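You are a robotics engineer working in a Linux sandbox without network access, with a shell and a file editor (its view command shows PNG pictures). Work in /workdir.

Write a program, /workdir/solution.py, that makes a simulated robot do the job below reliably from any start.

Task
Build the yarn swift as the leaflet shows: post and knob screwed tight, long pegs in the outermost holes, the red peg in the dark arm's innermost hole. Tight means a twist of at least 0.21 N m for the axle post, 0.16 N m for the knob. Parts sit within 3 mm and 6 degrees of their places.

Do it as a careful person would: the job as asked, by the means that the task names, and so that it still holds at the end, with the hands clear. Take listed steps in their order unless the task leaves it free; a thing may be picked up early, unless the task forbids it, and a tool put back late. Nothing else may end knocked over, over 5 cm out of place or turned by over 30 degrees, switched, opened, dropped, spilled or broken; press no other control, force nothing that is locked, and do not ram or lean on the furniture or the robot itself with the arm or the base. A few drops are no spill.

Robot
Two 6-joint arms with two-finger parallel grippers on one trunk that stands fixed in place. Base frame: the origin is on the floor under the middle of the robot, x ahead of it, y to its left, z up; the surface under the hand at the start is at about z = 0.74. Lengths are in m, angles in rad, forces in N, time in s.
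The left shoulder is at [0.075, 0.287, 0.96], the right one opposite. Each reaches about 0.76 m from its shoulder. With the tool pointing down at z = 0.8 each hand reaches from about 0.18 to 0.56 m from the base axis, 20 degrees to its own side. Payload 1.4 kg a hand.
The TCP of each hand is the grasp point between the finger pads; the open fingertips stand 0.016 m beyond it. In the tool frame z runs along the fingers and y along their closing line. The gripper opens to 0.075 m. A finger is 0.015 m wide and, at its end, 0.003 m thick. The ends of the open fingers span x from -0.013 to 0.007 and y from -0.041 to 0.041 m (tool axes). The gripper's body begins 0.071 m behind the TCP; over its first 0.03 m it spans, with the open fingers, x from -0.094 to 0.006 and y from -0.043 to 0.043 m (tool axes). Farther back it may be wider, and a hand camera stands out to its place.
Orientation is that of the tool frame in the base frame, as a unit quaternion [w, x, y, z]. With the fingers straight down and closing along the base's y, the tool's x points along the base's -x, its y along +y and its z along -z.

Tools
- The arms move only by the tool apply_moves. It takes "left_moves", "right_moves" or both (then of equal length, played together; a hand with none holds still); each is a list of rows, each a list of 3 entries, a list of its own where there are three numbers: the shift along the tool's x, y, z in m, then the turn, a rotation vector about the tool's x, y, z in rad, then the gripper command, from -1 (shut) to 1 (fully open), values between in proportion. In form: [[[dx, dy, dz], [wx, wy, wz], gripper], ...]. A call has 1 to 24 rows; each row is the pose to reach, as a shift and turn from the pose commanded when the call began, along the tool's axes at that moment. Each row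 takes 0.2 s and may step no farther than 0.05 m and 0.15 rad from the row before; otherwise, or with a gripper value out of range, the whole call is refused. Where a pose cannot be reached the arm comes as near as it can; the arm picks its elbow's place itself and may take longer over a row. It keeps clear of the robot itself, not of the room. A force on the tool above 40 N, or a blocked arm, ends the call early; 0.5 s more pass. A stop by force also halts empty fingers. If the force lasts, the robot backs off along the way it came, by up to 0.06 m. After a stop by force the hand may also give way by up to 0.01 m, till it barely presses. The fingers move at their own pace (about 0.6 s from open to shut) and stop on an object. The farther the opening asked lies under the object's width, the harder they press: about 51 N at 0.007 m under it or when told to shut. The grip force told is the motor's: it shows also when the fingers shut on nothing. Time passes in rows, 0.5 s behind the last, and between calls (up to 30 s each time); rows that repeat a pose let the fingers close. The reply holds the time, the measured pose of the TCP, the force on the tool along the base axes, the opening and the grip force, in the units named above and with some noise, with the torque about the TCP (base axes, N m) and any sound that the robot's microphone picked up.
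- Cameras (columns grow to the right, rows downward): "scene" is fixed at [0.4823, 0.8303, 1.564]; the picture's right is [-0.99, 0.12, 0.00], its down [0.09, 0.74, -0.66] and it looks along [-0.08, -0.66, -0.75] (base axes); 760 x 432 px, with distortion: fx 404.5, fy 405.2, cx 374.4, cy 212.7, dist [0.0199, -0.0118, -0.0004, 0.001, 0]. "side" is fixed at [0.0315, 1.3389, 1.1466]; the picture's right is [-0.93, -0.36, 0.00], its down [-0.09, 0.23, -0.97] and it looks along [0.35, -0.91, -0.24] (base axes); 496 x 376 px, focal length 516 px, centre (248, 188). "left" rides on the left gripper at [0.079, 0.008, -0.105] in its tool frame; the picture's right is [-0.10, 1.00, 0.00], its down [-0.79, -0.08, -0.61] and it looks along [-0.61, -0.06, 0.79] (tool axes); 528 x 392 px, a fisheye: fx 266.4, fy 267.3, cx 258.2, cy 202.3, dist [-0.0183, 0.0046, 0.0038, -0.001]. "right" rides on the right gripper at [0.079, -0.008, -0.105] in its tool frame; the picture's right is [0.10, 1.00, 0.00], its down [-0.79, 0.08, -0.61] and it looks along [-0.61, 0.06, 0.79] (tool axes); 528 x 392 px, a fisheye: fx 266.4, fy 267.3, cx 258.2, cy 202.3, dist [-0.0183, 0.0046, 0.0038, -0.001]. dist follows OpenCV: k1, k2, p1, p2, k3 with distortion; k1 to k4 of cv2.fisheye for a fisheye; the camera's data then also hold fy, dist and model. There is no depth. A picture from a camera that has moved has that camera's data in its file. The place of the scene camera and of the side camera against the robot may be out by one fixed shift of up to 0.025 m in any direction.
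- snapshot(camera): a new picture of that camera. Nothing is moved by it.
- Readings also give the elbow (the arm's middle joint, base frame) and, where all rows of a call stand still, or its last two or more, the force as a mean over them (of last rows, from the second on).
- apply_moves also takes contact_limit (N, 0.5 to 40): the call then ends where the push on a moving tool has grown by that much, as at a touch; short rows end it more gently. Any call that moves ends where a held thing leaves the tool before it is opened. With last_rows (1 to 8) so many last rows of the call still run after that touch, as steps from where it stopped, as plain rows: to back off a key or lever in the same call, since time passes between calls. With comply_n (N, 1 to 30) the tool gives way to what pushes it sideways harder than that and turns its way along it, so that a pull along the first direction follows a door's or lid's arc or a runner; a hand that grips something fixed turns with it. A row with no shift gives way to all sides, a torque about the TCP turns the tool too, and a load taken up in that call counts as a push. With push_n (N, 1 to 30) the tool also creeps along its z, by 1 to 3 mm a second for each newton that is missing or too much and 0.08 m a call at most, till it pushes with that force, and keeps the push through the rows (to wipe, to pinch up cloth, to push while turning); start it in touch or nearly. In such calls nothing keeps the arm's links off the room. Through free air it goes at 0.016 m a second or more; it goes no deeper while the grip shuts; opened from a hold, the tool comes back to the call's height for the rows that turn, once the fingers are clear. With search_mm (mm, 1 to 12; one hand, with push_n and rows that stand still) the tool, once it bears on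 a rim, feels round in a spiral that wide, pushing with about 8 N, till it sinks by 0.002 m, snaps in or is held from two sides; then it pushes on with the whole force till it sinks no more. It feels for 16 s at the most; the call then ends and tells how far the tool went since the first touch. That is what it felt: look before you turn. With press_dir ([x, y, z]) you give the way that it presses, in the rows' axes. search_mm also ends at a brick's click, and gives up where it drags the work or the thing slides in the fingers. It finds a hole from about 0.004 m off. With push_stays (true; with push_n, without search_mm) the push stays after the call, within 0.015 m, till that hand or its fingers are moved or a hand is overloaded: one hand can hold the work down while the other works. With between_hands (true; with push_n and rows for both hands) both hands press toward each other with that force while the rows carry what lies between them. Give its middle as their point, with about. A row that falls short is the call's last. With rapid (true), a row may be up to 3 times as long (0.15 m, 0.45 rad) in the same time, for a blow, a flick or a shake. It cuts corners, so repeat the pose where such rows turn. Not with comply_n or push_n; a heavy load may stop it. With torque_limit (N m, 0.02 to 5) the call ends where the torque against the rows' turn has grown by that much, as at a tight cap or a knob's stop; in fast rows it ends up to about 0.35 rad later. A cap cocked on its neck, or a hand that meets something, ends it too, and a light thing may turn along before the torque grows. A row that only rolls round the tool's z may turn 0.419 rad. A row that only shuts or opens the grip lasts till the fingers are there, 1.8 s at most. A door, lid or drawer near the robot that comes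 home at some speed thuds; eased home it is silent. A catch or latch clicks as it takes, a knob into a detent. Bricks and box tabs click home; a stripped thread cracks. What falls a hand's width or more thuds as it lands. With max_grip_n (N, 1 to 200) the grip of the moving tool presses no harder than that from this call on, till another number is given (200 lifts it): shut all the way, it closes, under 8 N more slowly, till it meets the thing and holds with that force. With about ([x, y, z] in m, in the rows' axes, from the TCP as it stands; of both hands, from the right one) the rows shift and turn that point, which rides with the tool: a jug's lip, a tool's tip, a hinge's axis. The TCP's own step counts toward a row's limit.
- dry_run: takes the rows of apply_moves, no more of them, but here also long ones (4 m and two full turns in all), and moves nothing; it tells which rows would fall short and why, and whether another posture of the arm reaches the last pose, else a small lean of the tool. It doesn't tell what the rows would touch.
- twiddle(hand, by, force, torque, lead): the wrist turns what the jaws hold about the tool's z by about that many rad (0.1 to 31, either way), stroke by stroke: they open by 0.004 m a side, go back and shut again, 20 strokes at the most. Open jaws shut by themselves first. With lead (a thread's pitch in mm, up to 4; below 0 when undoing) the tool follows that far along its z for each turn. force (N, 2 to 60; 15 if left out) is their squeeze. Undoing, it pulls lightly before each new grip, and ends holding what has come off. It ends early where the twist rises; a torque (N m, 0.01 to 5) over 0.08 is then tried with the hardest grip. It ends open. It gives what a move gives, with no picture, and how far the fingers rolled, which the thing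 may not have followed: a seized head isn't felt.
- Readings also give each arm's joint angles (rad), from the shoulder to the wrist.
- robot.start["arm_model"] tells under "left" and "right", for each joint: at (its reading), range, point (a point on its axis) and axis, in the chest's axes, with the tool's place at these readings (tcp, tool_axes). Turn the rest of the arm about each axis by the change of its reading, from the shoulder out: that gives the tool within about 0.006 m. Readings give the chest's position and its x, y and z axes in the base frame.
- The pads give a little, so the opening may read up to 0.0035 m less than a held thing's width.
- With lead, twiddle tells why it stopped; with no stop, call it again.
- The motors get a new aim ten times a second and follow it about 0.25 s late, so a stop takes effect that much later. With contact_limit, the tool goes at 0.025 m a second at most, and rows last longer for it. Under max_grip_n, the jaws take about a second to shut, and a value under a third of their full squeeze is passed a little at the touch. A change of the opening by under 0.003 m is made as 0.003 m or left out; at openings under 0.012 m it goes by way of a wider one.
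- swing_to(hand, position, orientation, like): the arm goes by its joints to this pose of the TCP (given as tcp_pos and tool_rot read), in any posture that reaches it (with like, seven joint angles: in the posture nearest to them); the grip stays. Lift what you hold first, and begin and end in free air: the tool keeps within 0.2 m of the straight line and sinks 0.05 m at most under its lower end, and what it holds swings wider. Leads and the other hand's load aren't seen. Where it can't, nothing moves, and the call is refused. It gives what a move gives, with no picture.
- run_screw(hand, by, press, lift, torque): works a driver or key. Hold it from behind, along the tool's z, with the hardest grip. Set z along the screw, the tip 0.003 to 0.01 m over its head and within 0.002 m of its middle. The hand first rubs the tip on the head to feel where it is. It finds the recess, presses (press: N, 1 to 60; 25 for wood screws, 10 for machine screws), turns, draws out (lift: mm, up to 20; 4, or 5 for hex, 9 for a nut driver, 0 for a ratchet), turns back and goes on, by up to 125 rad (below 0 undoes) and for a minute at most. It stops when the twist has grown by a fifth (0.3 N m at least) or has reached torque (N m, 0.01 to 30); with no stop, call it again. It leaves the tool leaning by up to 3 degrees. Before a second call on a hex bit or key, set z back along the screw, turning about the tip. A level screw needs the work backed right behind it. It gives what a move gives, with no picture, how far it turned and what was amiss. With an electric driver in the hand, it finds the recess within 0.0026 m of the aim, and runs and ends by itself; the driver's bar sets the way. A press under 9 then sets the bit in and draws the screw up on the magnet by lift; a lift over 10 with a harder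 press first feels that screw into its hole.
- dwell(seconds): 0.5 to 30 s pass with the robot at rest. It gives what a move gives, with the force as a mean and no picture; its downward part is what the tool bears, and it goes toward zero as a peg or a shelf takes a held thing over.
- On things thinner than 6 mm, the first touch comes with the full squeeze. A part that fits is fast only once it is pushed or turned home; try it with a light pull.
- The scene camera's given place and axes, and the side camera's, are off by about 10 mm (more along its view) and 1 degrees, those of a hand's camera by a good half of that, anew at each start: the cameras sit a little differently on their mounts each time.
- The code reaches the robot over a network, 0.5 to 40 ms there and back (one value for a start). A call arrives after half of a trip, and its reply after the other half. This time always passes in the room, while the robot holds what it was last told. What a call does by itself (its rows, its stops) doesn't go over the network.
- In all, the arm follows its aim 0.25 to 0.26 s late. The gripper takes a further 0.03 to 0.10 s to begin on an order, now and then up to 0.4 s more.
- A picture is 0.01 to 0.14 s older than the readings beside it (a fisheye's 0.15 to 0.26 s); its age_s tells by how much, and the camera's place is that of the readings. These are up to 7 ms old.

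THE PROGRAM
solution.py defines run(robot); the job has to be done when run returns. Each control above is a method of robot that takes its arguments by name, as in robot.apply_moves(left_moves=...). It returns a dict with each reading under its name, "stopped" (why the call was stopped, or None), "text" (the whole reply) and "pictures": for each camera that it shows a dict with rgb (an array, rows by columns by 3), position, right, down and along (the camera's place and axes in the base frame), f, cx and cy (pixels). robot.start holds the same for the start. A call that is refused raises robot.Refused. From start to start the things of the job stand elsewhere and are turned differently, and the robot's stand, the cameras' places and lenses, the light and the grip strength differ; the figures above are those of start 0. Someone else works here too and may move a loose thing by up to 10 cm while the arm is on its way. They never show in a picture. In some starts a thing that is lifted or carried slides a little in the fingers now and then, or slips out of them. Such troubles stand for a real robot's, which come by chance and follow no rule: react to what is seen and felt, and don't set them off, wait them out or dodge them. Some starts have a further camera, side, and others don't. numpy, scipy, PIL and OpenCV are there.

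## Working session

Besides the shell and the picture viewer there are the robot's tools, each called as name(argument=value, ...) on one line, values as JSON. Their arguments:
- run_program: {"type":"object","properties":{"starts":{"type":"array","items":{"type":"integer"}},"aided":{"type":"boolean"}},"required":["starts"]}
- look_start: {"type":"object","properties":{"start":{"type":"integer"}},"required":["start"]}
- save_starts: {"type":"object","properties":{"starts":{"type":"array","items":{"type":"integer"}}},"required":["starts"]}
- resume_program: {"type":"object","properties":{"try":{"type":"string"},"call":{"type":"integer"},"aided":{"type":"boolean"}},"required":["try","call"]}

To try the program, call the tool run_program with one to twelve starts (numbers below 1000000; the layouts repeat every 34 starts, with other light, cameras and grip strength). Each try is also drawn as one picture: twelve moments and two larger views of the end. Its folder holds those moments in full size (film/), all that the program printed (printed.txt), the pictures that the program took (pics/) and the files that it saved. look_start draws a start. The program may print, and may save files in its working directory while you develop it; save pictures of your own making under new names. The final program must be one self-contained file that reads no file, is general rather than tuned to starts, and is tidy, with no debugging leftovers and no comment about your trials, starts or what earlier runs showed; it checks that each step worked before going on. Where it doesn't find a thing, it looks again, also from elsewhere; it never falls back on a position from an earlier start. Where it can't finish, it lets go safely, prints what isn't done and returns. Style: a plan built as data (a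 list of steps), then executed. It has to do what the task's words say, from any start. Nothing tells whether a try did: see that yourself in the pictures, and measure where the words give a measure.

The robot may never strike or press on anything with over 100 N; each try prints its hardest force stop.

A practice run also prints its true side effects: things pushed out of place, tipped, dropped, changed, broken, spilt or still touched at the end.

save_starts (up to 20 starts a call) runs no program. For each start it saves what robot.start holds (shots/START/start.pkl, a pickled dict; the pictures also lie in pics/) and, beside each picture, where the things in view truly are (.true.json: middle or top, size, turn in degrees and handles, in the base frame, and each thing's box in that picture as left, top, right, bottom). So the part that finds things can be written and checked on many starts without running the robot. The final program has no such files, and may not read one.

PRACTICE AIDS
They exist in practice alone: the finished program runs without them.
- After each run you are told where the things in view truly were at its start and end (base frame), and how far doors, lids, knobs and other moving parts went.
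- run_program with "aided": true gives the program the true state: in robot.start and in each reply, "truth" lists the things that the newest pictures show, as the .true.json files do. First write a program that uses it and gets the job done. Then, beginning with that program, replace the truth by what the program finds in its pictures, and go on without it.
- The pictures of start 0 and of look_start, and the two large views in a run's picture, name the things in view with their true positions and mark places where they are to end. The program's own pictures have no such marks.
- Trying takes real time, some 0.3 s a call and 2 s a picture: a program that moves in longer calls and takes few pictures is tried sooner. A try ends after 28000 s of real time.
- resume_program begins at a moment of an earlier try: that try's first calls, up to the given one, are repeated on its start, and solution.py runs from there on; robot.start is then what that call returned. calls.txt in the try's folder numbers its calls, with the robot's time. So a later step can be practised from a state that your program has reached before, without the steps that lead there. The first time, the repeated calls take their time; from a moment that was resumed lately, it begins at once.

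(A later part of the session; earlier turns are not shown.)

View /workdir/v/scenes0.png

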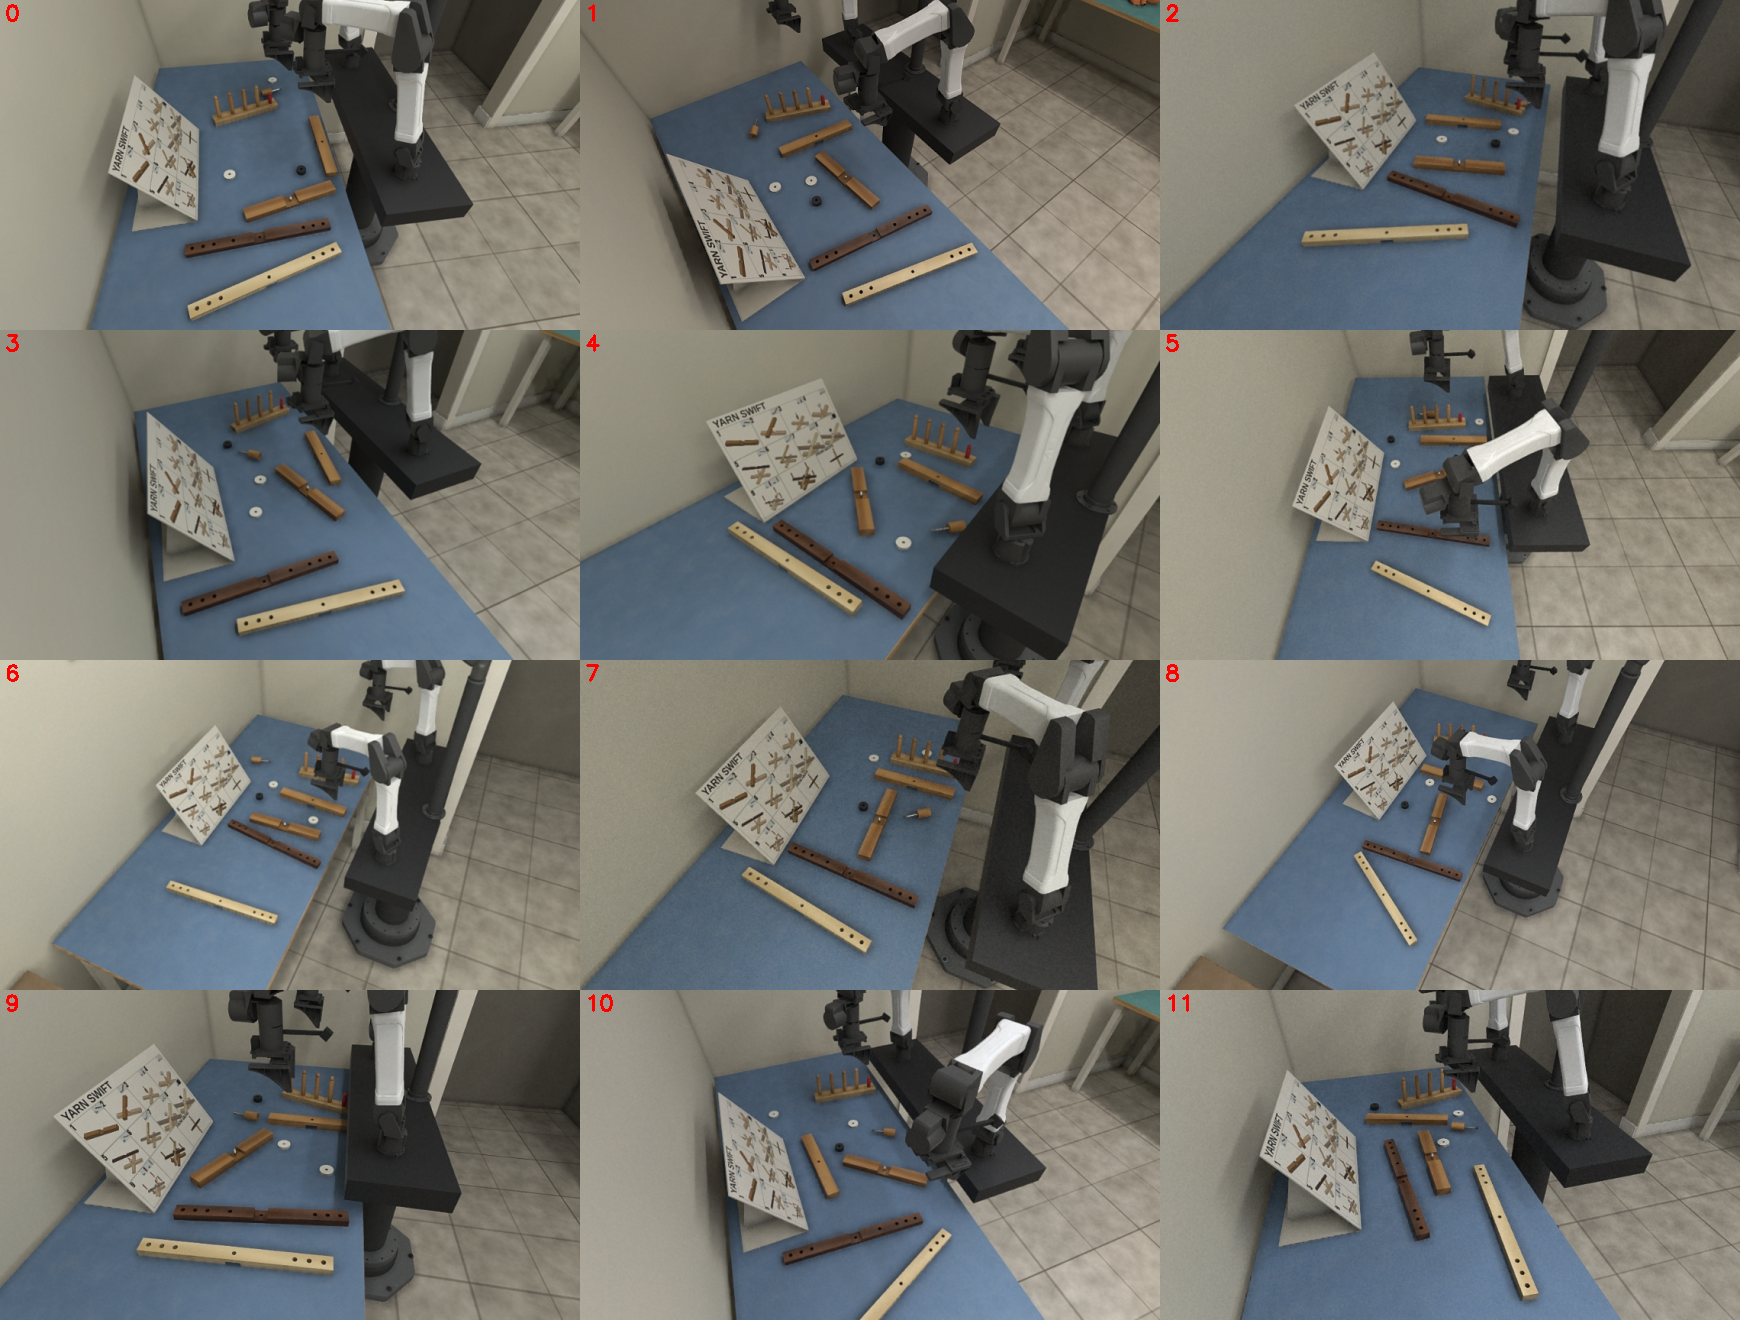

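View /workdir/v/scenes1.png

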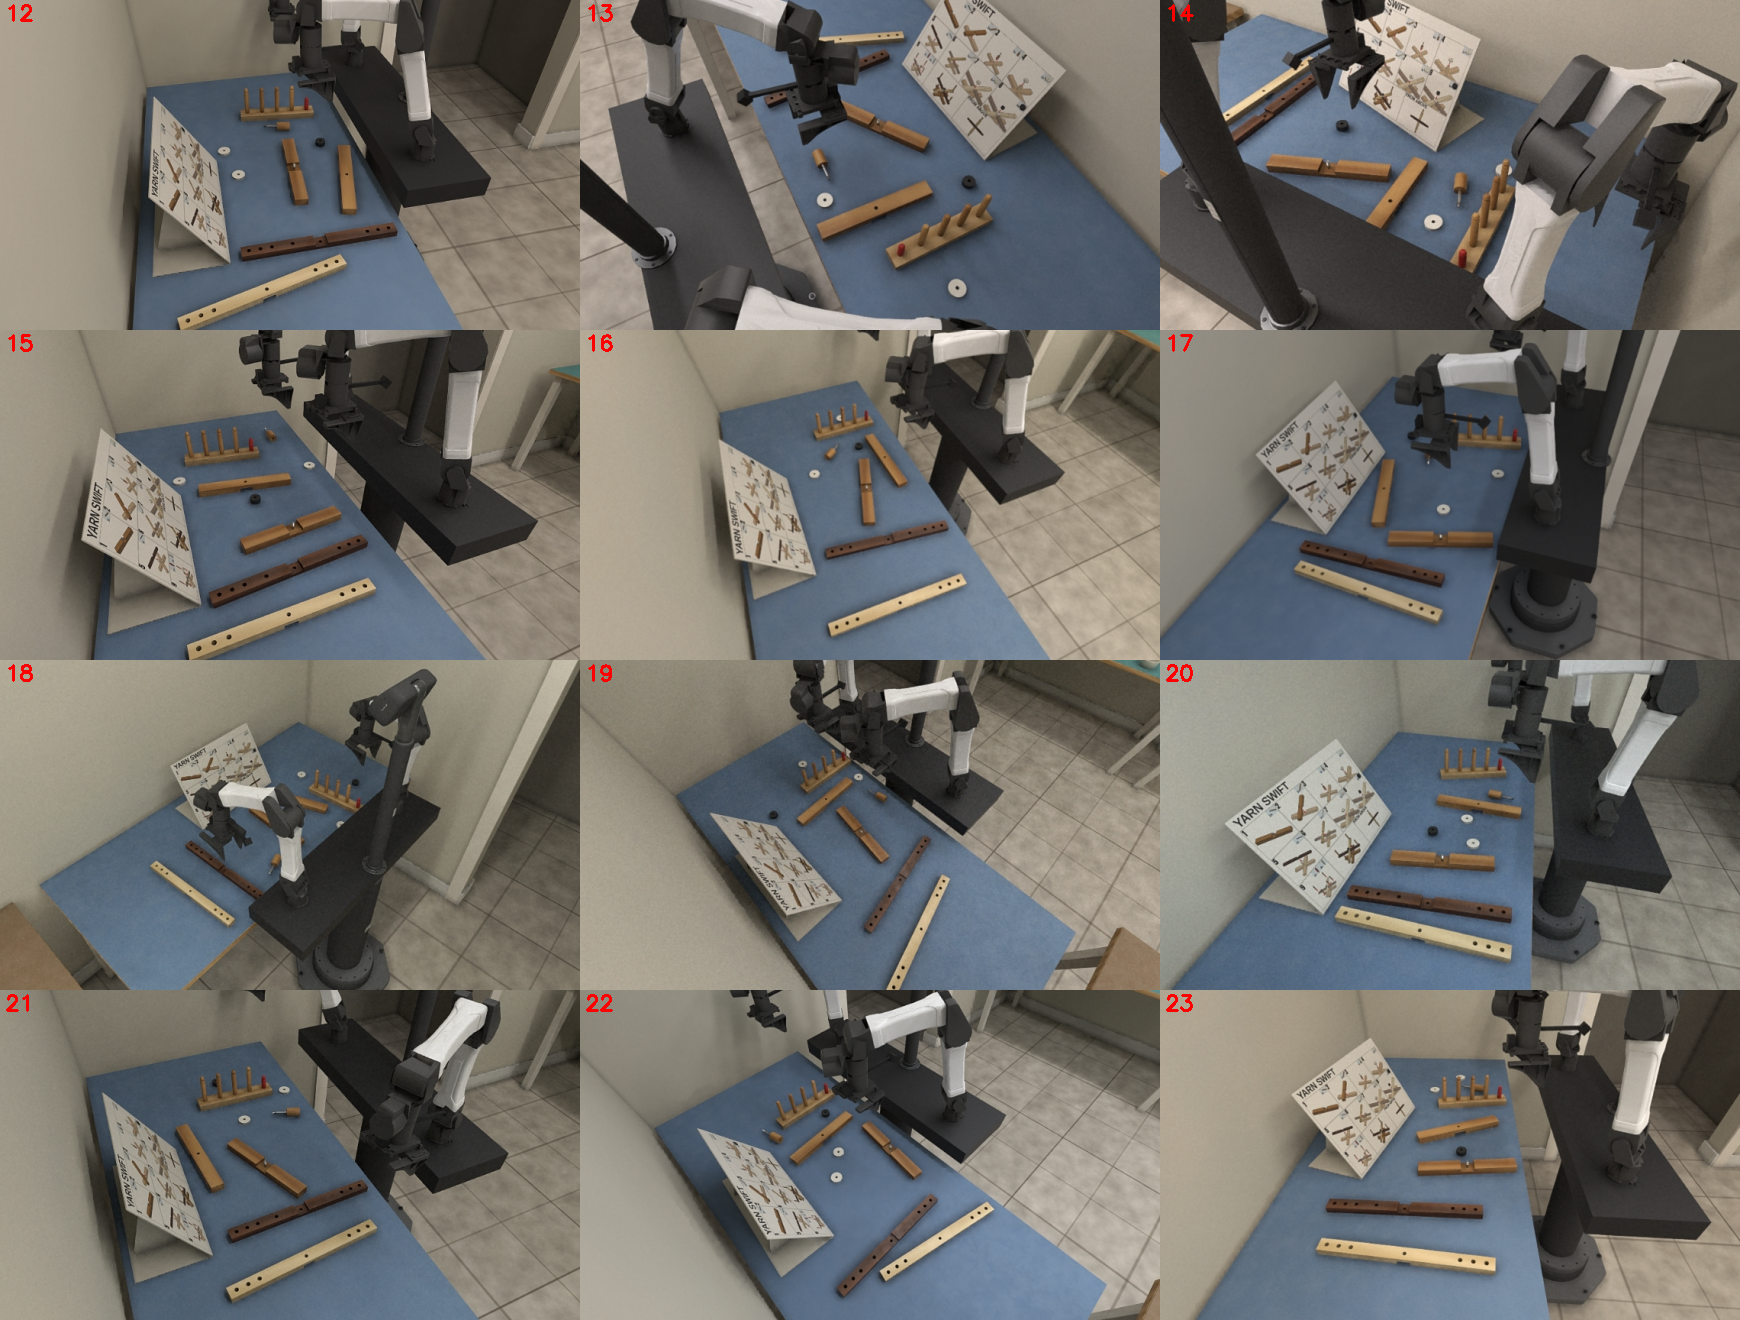

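View /workdir/v/scenes2.png

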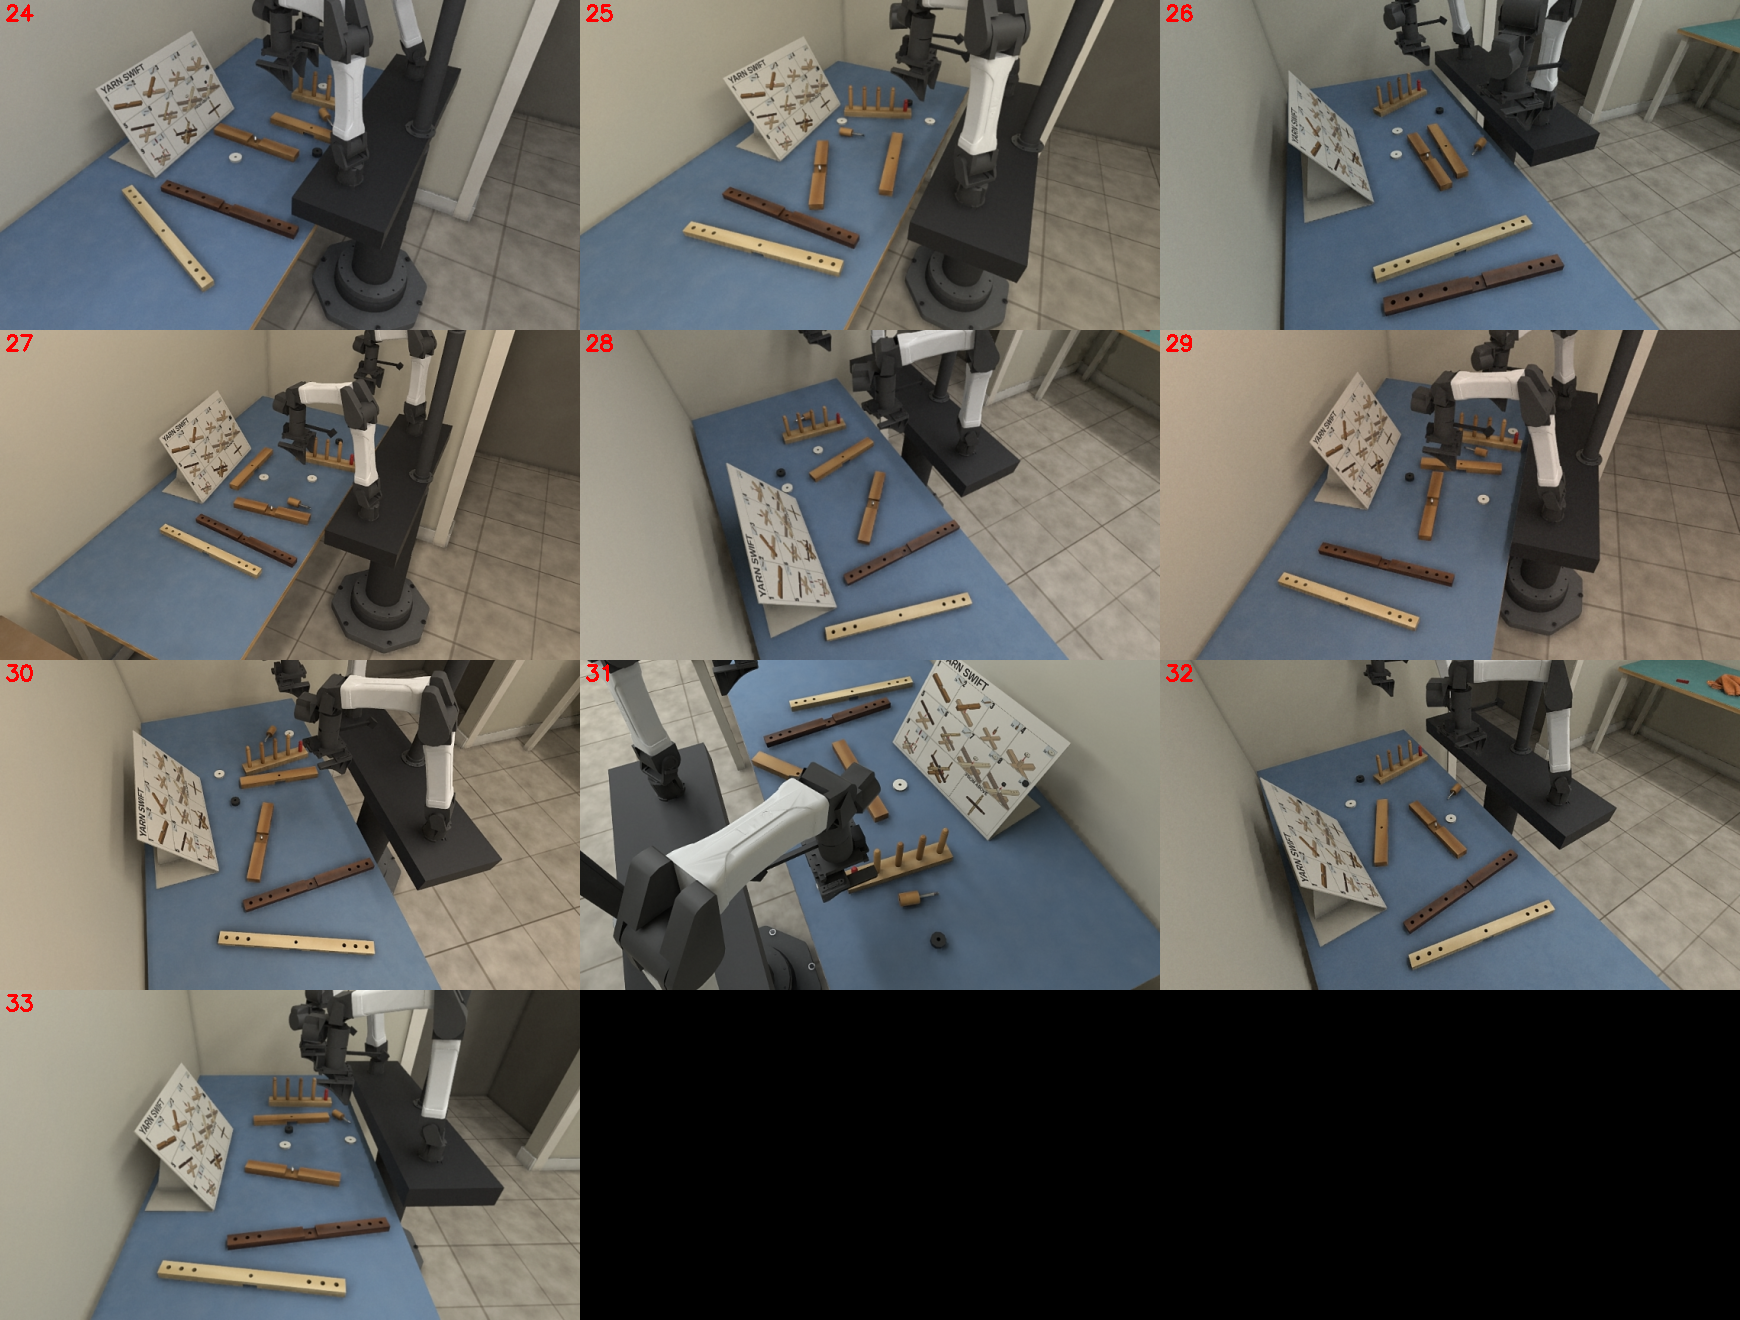

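```bash
cd /workdir; cat > tab.py <<'E'
import json,glob,pickle,numpy as np
for s in range(34):
    th={}
    for f in glob.glob(f'shots/{s}/pics/*.true.json'):
        for t in json.load(open(f))['things']:
            th[(t['name'],tuple(t['centre']))]=t
    d=pickle.load(open(f'shots/{s}/start.pkl','rb'))
    out=[]
    for n in ['swift base','cross foot','axle post','glide washer','knob','dark arm','light arm','peg holder']:
        for (nn,c),t in th.items():
            if nn==n: out.append(f"{n.split()[-1][:4] if 'arm' not in n else n[:4]}({c[0]:.2f},{c[1]:.2f},{t['yaw']:.0f})")
    z=[t['foot_top_z'][0] for t in th.values() if t['name']=='swift base']
    print(s,z,' '.join(out), set(t['name'] for t in th.values())-set(['swift base','cross foot','axle post','glide washer','knob','dark arm','light arm','peg holder','long peg','short peg']), list(d['pictures']).__len__())
E
python3 tab.py
python3 - <<'E'
import json,glob
sz={}
for f in glob.glob('/workdir/shots/*/pics/*.true.json'):
    for t in json.load(open(f))['things']:
        sz.setdefault(t['name'],set()).add((tuple(t['size']),t['tilt'],tuple(t['foot_top_z']),tuple(k for k in t if k not in('name','centre','size','yaw','tilt','foot_top_z','box'))))
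for k,v in sz.items(): print(k,v)
import pickle,numpy as np
for s in range(34):
    d=pickle.load(open(f'/workdir/shots/{s}/start.pkl','rb'))
    print(s,d['left_tcp_pos'],d['right_tcp_pos'],d['chest position'],d['pictures']['left']['f'],d['pictures']['left']['rgb'].shape,d['pictures']['left'].get('model'),d['pictures']['scene']['position'],d['pictures']['scene']['f'])
E
```

```text
0 [0.74] base(0.40,0.28,-166) foot(0.25,0.04,91) post(0.40,-0.31,-166) wash(0.59,0.14,98) wash(0.39,-0.41,55) knob(0.34,0.16,155) dark(0.51,0.39,4) ligh(0.49,0.52,16) hold(0.52,-0.18,-73) set() 4
1 [0.74] base(0.48,0.24,99) foot(0.47,0.01,-5) post(0.64,-0.18,-123) wash(0.58,0.17,-100) wash(0.70,0.12,-49) knob(0.61,0.26,-149) dark(0.53,0.47,171) ligh(0.51,0.63,165) hold(0.45,-0.17,-110) set() 4
2 [0.74] base(0.47,0.17,12) foot(0.53,-0.10,9) post(0.30,-0.33,-53) wash(0.57,0.04,-46) wash(0.33,-0.10,-20) knob(0.38,0.01,175) dark(0.46,0.31,-8) ligh(0.57,0.49,-158) hold(0.44,-0.28,-104) set() 4
3 [0.74] base(0.41,0.23,-72) foot(0.29,0.09,82) post(0.54,-0.03,-45) wash(0.54,0.12,-98) wash(0.60,0.25,103) knob(0.60,-0.12,-30) dark(0.66,0.49,178) ligh(0.55,0.61,172) hold(0.42,-0.25,-77) set() 4
4 [0.74] base(0.50,0.25,-45) foot(0.36,0.02,-4) post(0.23,0.21,52) wash(0.30,0.32,66) wash(0.54,-0.05,102) knob(0.58,0.05,43) dark(0.39,0.49,1) ligh(0.47,0.56,-176) hold(0.45,-0.15,-89) set() 4
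5 [0.74] base(0.40,0.08,-159) foot(0.34,-0.11,179) post(0.47,-0.29,0) wash(0.60,0.01,134) wash(0.21,-0.24,37) knob(0.63,-0.12,-172) dark(0.43,0.34,-10) ligh(0.43,0.55,-25) hold(0.42,-0.22,-87) set() 4
6 [0.74] base(0.49,0.21,-177) foot(0.44,0.03,-2) post(0.77,-0.13,-165) wash(0.65,-0.01,75) wash(0.40,0.13,49) knob(0.67,0.10,31) dark(0.50,0.31,172) ligh(0.54,0.64,-176) hold(0.44,-0.16,-81) set() 4
7 [0.74] base(0.51,0.07,92) foot(0.45,-0.15,1) post(0.40,-0.00,37) wash(0.65,-0.23,-16) wash(0.45,-0.35,-4) knob(0.58,0.03,50) dark(0.52,0.29,-4) ligh(0.60,0.43,-8) hold(0.44,-0.27,-88) set() 4
8 [0.74] base(0.43,0.29,101) foot(0.47,0.03,3) post(0.49,-0.07,-99) wash(0.26,0.07,121) wash(0.55,0.10,0) knob(0.59,0.26,112) dark(0.44,0.48,4) ligh(0.47,0.66,-31) hold(0.52,-0.20,-70) set() 4
9 [0.74] base(0.48,0.27,-120) foot(0.28,0.05,0) post(0.51,0.04,-10) wash(0.21,0.28,-64) wash(0.35,0.18,90) knob(0.50,-0.08,37) dark(0.36,0.48,7) ligh(0.39,0.60,3) hold(0.28,-0.11,-110) {'leaflet'} 4
10 [0.74] base(0.35,0.18,140) foot(0.55,0.07,94) post(0.28,0.01,-31) wash(0.37,-0.09,23) wash(0.66,-0.27,123) knob(0.46,0.02,75) dark(0.53,0.39,177) ligh(0.46,0.56,25) hold(0.34,-0.29,-95) set() 4
11 [0.74] base(0.46,0.17,-90) foot(0.50,-0.09,163) post(0.31,0.03,155) wash(0.30,-0.09,-142) wash(0.40,0.08,-88) knob(0.60,-0.21,95) dark(0.56,0.25,-85) ligh(0.35,0.45,85) hold(0.38,-0.23,-77) set() 4
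12 [0.74] base(0.41,0.16,-95) foot(0.26,0.23,75) post(0.41,-0.08,-13) wash(0.61,0.01,148) wash(0.58,0.14,-151) knob(0.29,0.04,149) dark(0.40,0.46,0) ligh(0.57,0.58,13) hold(0.40,-0.17,-97) set() 4
13 [0.74] base(0.56,0.15,125) foot(0.43,-0.08,-2) post(0.36,0.09,-93) wash(0.51,-0.33,158) wash(0.33,0.00,-8) knob(0.69,-0.12,-35) dark(0.51,0.39,3) ligh(0.61,0.52,-20) hold(0.54,-0.21,-90) set() 4
14 [0.74] base(0.31,0.24,113) foot(0.29,0.05,4) post(0.40,-0.07,-157) wash(0.52,-0.13,20) wash(0.30,-0.06,-156) knob(0.45,0.32,-50) dark(0.38,0.53,1) ligh(0.46,0.60,-1) hold(0.33,-0.17,-87) {'leaflet'} 4
15 [0.74] base(0.44,0.16,-173) foot(0.51,-0.09,173) post(0.33,-0.41,-87) wash(0.71,-0.20,114) wash(0.26,-0.14,-117) knob(0.50,-0.01,4) dark(0.48,0.28,6) ligh(0.54,0.40,2) hold(0.54,-0.30,-97) set() 4
16 [0.74] base(0.55,0.17,-108) foot(0.42,0.05,-87) post(0.60,-0.08,-141) wash(0.50,-0.28,-149) wash(0.71,0.01,92) knob(0.49,-0.06,-153) dark(0.56,0.39,172) ligh(0.62,0.59,-3) hold(0.51,-0.20,-90) set() 4
17 [0.74] base(0.34,0.38,17) foot(0.58,0.24,108) post(0.50,0.03,107) wash(0.25,0.04,16) wash(0.37,0.25,-11) knob(0.61,-0.07,16) dark(0.49,0.52,2) ligh(0.47,0.60,-3) hold(0.34,-0.13,-79) {'leaflet'} 4
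18 [0.74] base(0.42,0.02,177) foot(0.46,-0.15,20) post(0.28,0.19,111) wash(0.22,-0.17,153) wash(0.57,-0.31,-124) knob(0.34,-0.43,42) dark(0.41,0.33,2) ligh(0.42,0.49,-176) hold(0.34,-0.29,-84) set() 4
19 [0.74] base(0.42,0.13,84) foot(0.41,-0.09,4) post(0.23,0.04,-78) wash(0.36,-0.34,9) wash(0.22,-0.09,-134) knob(0.62,-0.19,45) dark(0.45,0.38,11) ligh(0.53,0.54,14) hold(0.32,-0.21,-89) set() 4
20 [0.74] base(0.47,0.41,9) foot(0.41,0.13,178) post(0.33,0.05,170) wash(0.44,0.20,148) wash(0.40,0.31,-35) knob(0.53,0.29,-147) dark(0.47,0.56,4) ligh(0.47,0.64,-1) hold(0.47,-0.10,-73) set() 4
21 [0.74] base(0.53,0.12,113) foot(0.70,-0.01,96) post(0.37,-0.09,-19) wash(0.32,-0.23,171) wash(0.51,-0.12,145) knob(0.53,-0.36,-115) dark(0.50,0.31,2) ligh(0.56,0.45,-175) hold(0.50,-0.25,-92) set() 4
22 [0.74] base(0.27,0.20,85) foot(0.42,-0.02,-175) post(0.56,-0.17,-76) wash(0.49,0.15,-7) wash(0.42,0.07,175) knob(0.33,-0.11,-57) dark(0.52,0.44,1) ligh(0.41,0.54,168) hold(0.37,-0.20,-90) {'leaflet'} 4
23 [0.74] base(0.44,0.18,-173) foot(0.47,-0.02,24) post(0.42,-0.32,-13) wash(0.48,-0.43,18) wash(0.58,-0.31,-10) knob(0.46,0.10,95) dark(0.60,0.35,0) ligh(0.58,0.49,-4) hold(0.43,-0.21,-81) set() 4
24 [0.74] base(0.43,0.17,-180) foot(0.29,0.03,-1) post(0.27,-0.06,137) wash(0.38,-0.25,-148) wash(0.45,0.27,139) knob(0.23,0.13,-78) dark(0.35,0.46,4) ligh(0.44,0.61,-21) hold(0.32,-0.15,-88) set() 4
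25 [0.74] base(0.51,0.28,119) foot(0.32,0.13,-75) post(0.51,0.06,-171) wash(0.60,-0.01,-136) wash(0.29,-0.17,-71) knob(0.41,-0.26,166) dark(0.49,0.47,3) ligh(0.48,0.58,-169) hold(0.50,-0.13,-68) set() 4
26 [0.74] base(0.43,0.23,-86) foot(0.35,0.20,-90) post(0.25,0.24,40) wash(0.52,0.16,-80) wash(0.48,0.02,137) knob(0.28,-0.06,-112) dark(0.47,0.69,-7) ligh(0.47,0.59,1) hold(0.41,-0.20,-63) set() 4
27 [0.74] base(0.42,0.33,-172) foot(0.63,0.12,90) post(0.34,0.25,178) wash(0.37,0.06,25) wash(0.56,0.15,26) knob(0.38,-0.24,-79) dark(0.44,0.50,-5) ligh(0.52,0.60,177) hold(0.37,-0.07,-84) set() 4
28 [0.74] base(0.43,0.29,49) foot(0.43,0.04,13) post(0.48,-0.27,4) wash(0.50,-0.06,85) wash(0.68,0.07,-79) knob(0.68,-0.01,11) dark(0.43,0.49,0) ligh(0.55,0.66,-15) hold(0.47,-0.17,-96) set() 4
29 [0.74] base(0.45,0.25,-83) foot(0.39,0.04,9) post(0.36,-0.06,-9) wash(0.23,-0.23,68) wash(0.28,0.18,-24) knob(0.56,0.15,122) dark(0.52,0.53,179) ligh(0.58,0.67,175) hold(0.32,-0.14,-90) {'leaflet'} 4
30 [0.74] base(0.55,0.12,67) foot(0.42,-0.14,-4) post(0.39,-0.39,52) wash(0.64,-0.23,-1) wash(0.30,-0.39,-85) knob(0.60,-0.07,88) dark(0.44,0.31,4) ligh(0.54,0.47,160) hold(0.41,-0.24,-82) set() 4
31 [0.74] base(0.53,0.24,-88) foot(0.37,0.31,129) post(0.52,-0.15,-12) wash(0.63,0.17,-10) wash(0.33,-0.03,160) knob(0.52,-0.26,65) dark(0.53,0.49,2) ligh(0.65,0.59,-6) hold(0.51,-0.06,-94) set() 4
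32 [0.74] base(0.43,0.11,95) foot(0.60,0.02,-114) post(0.28,-0.01,28) wash(0.65,-0.18,-15) wash(0.36,0.10,89) knob(0.56,-0.30,177) dark(0.48,0.37,5) ligh(0.51,0.51,-10) hold(0.37,-0.28,-78) set() 4
33 [0.74] base(0.45,0.24,166) foot(0.43,-0.09,-176) post(0.23,-0.09,123) wash(0.22,0.05,-167) wash(0.46,0.08,176) knob(0.45,-0.01,-154) dark(0.41,0.48,-173) ligh(0.56,0.60,172) hold(0.39,-0.24,-92) set() 4
swift base {((0.3, 0.04, 0.036), 0, (0.74, 0.776), ())}
cross foot {((0.3, 0.04, 0.024), 0, (0.74, 0.764), ())}
glide washer {((0.04, 0.04, 0.008), 0, (0.74, 0.748), ())}
dark arm {((0.42, 0.032, 0.02), 0, (0.74, 0.76), ())}
light arm {((0.42, 0.032, 0.02), 0, (0.74, 0.76), ())}
long peg {((0.016, 0.016, 0.117), 0, (0.745, 0.862), ())}
short peg {((0.016, 0.016, 0.067), 0, (0.745, 0.812), ())}
axle post {((0.03, 0.03, 0.094), 90, (0.739, 0.77), ()), ((0.03, 0.03, 0.094), 90, (0.737, 0.772), ())}
knob {((0.034, 0.034, 0.02), 0, (0.74, 0.76), ())}
peg holder {((0.05, 0.27, 0.022), 0, (0.74, 0.762), ())}
leaflet {((0.42, 0.193, 0.265), 0, (0.74, 1.005), ())}
0 [0.2597, 0.0818, 1.0195] [0.3398, -0.1958, 0.962] [0.0, 0.0001, 0.96] 266.4 (392, 528, 3) fisheye [0.4823 0.8303 1.564 ] 404.5
1 [0.328, 0.2214, 0.9618] [0.2858, -0.4313, 0.961] [0.0, -0.0001, 0.96] 266.4 (392, 528, 3) fisheye [0.7898 0.7633 1.6572] 396.5
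2 [0.2628, 0.0684, 0.9883] [0.301, -0.1461, 0.9622] [-0.0001, 0.0001, 0.96] 266.4 (392, 528, 3) fisheye [0.2745 0.8708 1.409 ] 377.8
3 [0.3506, 0.1818, 0.9627] [0.3035, -0.1393, 1.0065] [0.0, 0.0001, 0.96] 266.4 (392, 528, 3) fisheye [0.7461 0.9247 1.5402] 417.1
4 [0.2525, 0.0994, 1.0042] [0.272, -0.4485, 0.9855] [0.0002, 0.0001, 0.9599] 266.4 (392, 528, 3) fisheye [0.0148 0.8308 1.3822] 416.5
5 [0.2939, 0.4081, 0.9604] [0.3619, -0.2352, 0.9617] [-0.0001, 0.0001, 0.96] 266.4 (392, 528, 3) fisheye [0.3656 0.7381 1.6874] 353.9
6 [0.3, 0.1471, 0.9622] [0.2777, -0.4396, 0.9591] [-0.0002, -0.0, 0.96] 266.4 (392, 528, 3) fisheye [-0.0397  1.3352  2.0735] 580.3
7 [0.2715, 0.0219, 0.994] [0.2211, -0.5087, 1.0038] [-0.0002, 0.0001, 0.96] 266.4 (392, 528, 3) fisheye [0.3128 0.6912 1.5692] 394.8
8 [0.309, 0.245, 0.9616] [0.286, -0.4247, 0.9579] [-0.0001, -0.0001, 0.96] 266.4 (392, 528, 3) fisheye [0.0476 0.9899 1.9997] 458.7
9 [0.3284, 0.2175, 0.985] [0.3023, -0.3013, 0.986] [0.0, -0.0001, 0.9601] 266.4 (392, 528, 3) fisheye [0.21   0.9863 1.3728] 424.4
10 [0.2888, 0.425, 1.0195] [0.2952, -0.1563, 0.998] [0.0001, 0.0, 0.9601] 266.4 (392, 528, 3) fisheye [0.6553 0.8293 1.6345] 412.9
11 [0.3203, 0.0976, 0.9604] [0.2945, -0.1517, 1.0255] [0.0001, 0.0001, 0.9599] 266.4 (392, 528, 3) fisheye [0.6235 0.9842 1.4183] 436.8
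12 [0.3116, 0.1425, 1.0231] [0.2715, -0.4514, 0.9601] [-0.0, 0.0, 0.9598] 266.4 (392, 528, 3) fisheye [0.6529 1.198  1.6516] 573.6
13 [0.322, 0.0866, 0.9624] [0.2495, -0.4745, 1.011] [0.0001, -0.0001, 0.9602] 266.4 (392, 528, 3) fisheye [ 0.1881 -0.4675  1.7038] 530.7
14 [0.3428, 0.1933, 0.9615] [0.2877, -0.4215, 0.9607] [0.0001, 0.0001, 0.96] 266.4 (392, 528, 3) fisheye [-0.2313 -0.3731  1.5555] 580.3
15 [0.2596, 0.0799, 0.9861] [0.3201, -0.2314, 0.9623] [-0.0, -0.0, 0.9599] 266.4 (392, 528, 3) fisheye [0.6853 0.7753 1.4084] 428.3
16 [0.3174, 0.0997, 0.963] [0.2553, -0.4701, 1.0061] [-0.0001, 0.0001, 0.96] 266.4 (392, 528, 3) fisheye [0.7781 0.7669 1.6128] 367.0
17 [0.3379, 0.2727, 0.9816] [0.2994, -0.4013, 0.9597] [-0.0, -0.0, 0.9601] 266.4 (392, 528, 3) fisheye [0.0554 1.1461 1.7124] 563.2
18 [0.3139, 0.3544, 0.959] [0.2583, -0.3798, 0.9625] [-0.0001, 0.0, 0.96] 266.4 (392, 528, 3) fisheye [-0.4655  0.9572  2.115 ] 580.3
19 [0.2602, 0.0783, 1.0019] [0.2772, -0.1863, 1.0116] [0.0, 0.0001, 0.9601] 266.4 (392, 528, 3) fisheye [0.7487 0.5101 1.6967] 340.8
20 [0.2583, 0.2969, 1.0171] [0.3093, -0.3683, 0.9584] [-0.0001, 0.0001, 0.96] 266.4 (392, 528, 3) fisheye [0.323  0.9923 1.4036] 394.8
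21 [0.2932, 0.4115, 0.9617] [0.2686, -0.5799, 0.9631] [-0.0002, 0.0002, 0.96] 266.4 (392, 528, 3) fisheye [0.856  0.9552 1.7161] 559.0
22 [0.308, 0.1263, 0.983] [0.2578, -0.4667, 0.9608] [0.0, -0.0, 0.96] 266.4 (392, 528, 3) fisheye [0.7582 0.6216 1.6573] 382.5
23 [0.2554, 0.0948, 1.0225] [0.2465, -0.482, 0.9602] [-0.0001, -0.0003, 0.9599] 266.4 (392, 528, 3) fisheye [0.4497 0.8696 1.4113] 405.7
24 [0.2917, 0.162, 1.0202] [0.3224, -0.0847, 0.9614] [0.0001, -0.0, 0.9601] 266.4 (392, 528, 3) fisheye [-0.1892  1.1288  1.6674] 580.3
25 [0.2568, 0.0919, 1.0002] [0.3134, -0.1127, 0.9621] [-0.0001, 0.0002, 0.9602] 266.4 (392, 528, 3) fisheye [0.047  0.8814 1.4164] 398.2
26 [0.2589, 0.4654, 1.0138] [0.3168, -0.1052, 0.9619] [0.0, -0.0001, 0.96] 266.4 (392, 528, 3) fisheye [0.6554 1.0173 1.4273] 399.7
27 [0.3346, 0.2069, 0.9613] [0.2841, -0.427, 0.9598] [0.0, 0.0001, 0.96] 266.4 (392, 528, 3) fisheye [-0.2057  1.4388  1.8995] 580.3
28 [0.2889, 0.1689, 0.9831] [0.2752, -0.4435, 0.9598] [0.0001, 0.0, 0.9598] 266.4 (392, 528, 3) fisheye [0.7272 0.8049 1.6609] 387.2
29 [0.3705, 0.2444, 0.9618] [0.2653, -0.0643, 0.9914] [0.0001, -0.0001, 0.96] 266.4 (392, 528, 3) fisheye [0.1804 1.208  1.8128] 551.5
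30 [0.272, 0.0304, 0.9633] [0.2971, -0.2596, 1.019] [0.0, -0.0001, 0.9599] 266.4 (392, 528, 3) fisheye [0.6384 0.6756 1.6426] 406.8
31 [0.2576, 0.4672, 1.0055] [0.3107, -0.1229, 0.9609] [0.0001, 0.0001, 0.9602] 266.4 (392, 528, 3) fisheye [ 0.2711 -0.4434  1.6499] 519.2
32 [0.2659, 0.067, 1.0133] [0.2764, -0.5747, 0.9623] [0.0002, 0.0001, 0.96] 266.4 (392, 528, 3) fisheye [0.771  0.7082 1.5308] 375.8
33 [0.2921, 0.1615, 0.9843] [0.3138, -0.1122, 0.9621] [0.0, 0.0003, 0.9602] 266.4 (392, 528, 3) fisheye [0.4982 1.0197 1.4299] 420.6
```

```bash
cd /workdir; python3 -c "
import cv2, numpy as np
a=cv2.imread('shots/31/pics/000_scene.png')[0:250,390:660]
b=cv2.imread('shots/4/pics/000_scene.png')[40:290,130:400]
cv2.imwrite('v/leaf.png',np.hstack([cv2.resize(x,None,fx=3.5,fy=3.5,interpolation=cv2.INTER_CUBIC) for x in (a,b)]))
"
```

```text
(no output)
```

View /workdir/v/leaf.png

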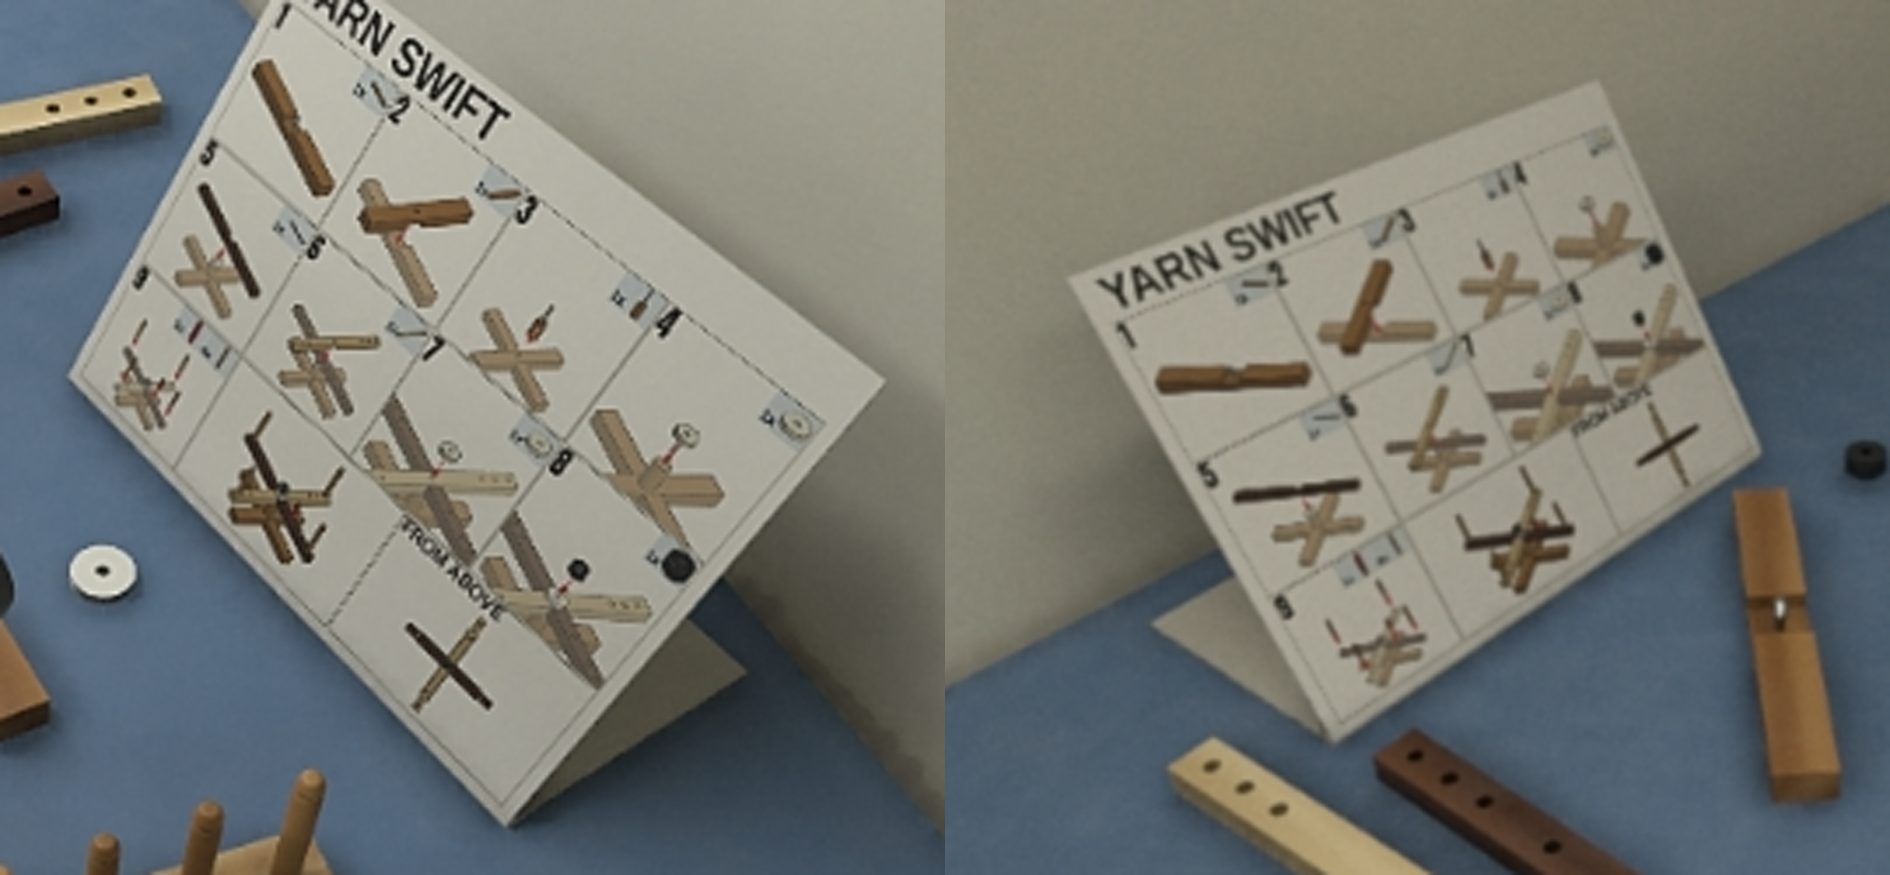

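look_start(start=14)

```text
time_s: 0.0
left_tcp_pos: [0.3428, 0.1933, 0.9615]
left_tool_rot: [-0.003, 0.0, 1.0, -0.005]
left_contact_force: [-0.4, 1.4, 0.0]
left_moment: [-0.03, -0.02, 0.01]
left_finger_gap: 0.075
left_gripper_force: 0.1
left_joint angles: [0.311, 0.278, 0.0, 1.583, 1.285, 1.56, 0.309]
left_elbow: [0.1481, 0.272, 1.214]
right_tcp_pos: [0.2877, -0.4215, 0.9607]
right_tool_rot: [-0.003, -0.001, 1.0, -0.006]
right_contact_force: [0.1, 0.6, -0.2]
right_moment: [-0.01, -0.03, 0.03]
right_finger_gap: 0.075
right_gripper_force: 0.0
right_joint angles: [-0.412, 0.099, 0.0, 1.799, 1.243, 1.585, -0.414]
right_elbow: [0.102, -0.3179, 1.2229]
chest position: [0.0001, 0.0001, 0.96]
chest axes: [[1.0, 0.0, 0.0], [0.0, 1.0, 0.0], [0.0, 0.0, 1.0]]
pictures: runs/003_start14/pics/000_scene.png, runs/003_start14/pics/000_right.png, runs/003_start14/pics/000_left.png, runs/003_start14/pics/000_side.png
```

```bash
cd /workdir; python3 -c "
import cv2, numpy as np
a=cv2.imread('runs/003_start14/pics/000_scene.png')
cv2.imwrite('v/a.png',cv2.resize(a,None,fx=2,fy=2,interpolation=cv2.INTER_CUBIC))
ims=[cv2.imread(f'shots/{s}/pics/000_{c}.png') for s in (14,4,9) for c in ('left','right')]
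cv2.imwrite('v/b.png',np.vstack([np.hstack(ims[0::2]),np.hstack(ims[1::2])]))
"; ls runs runs/*
```

```text
runs:
003_start14

runs/003_start14:
pics
```

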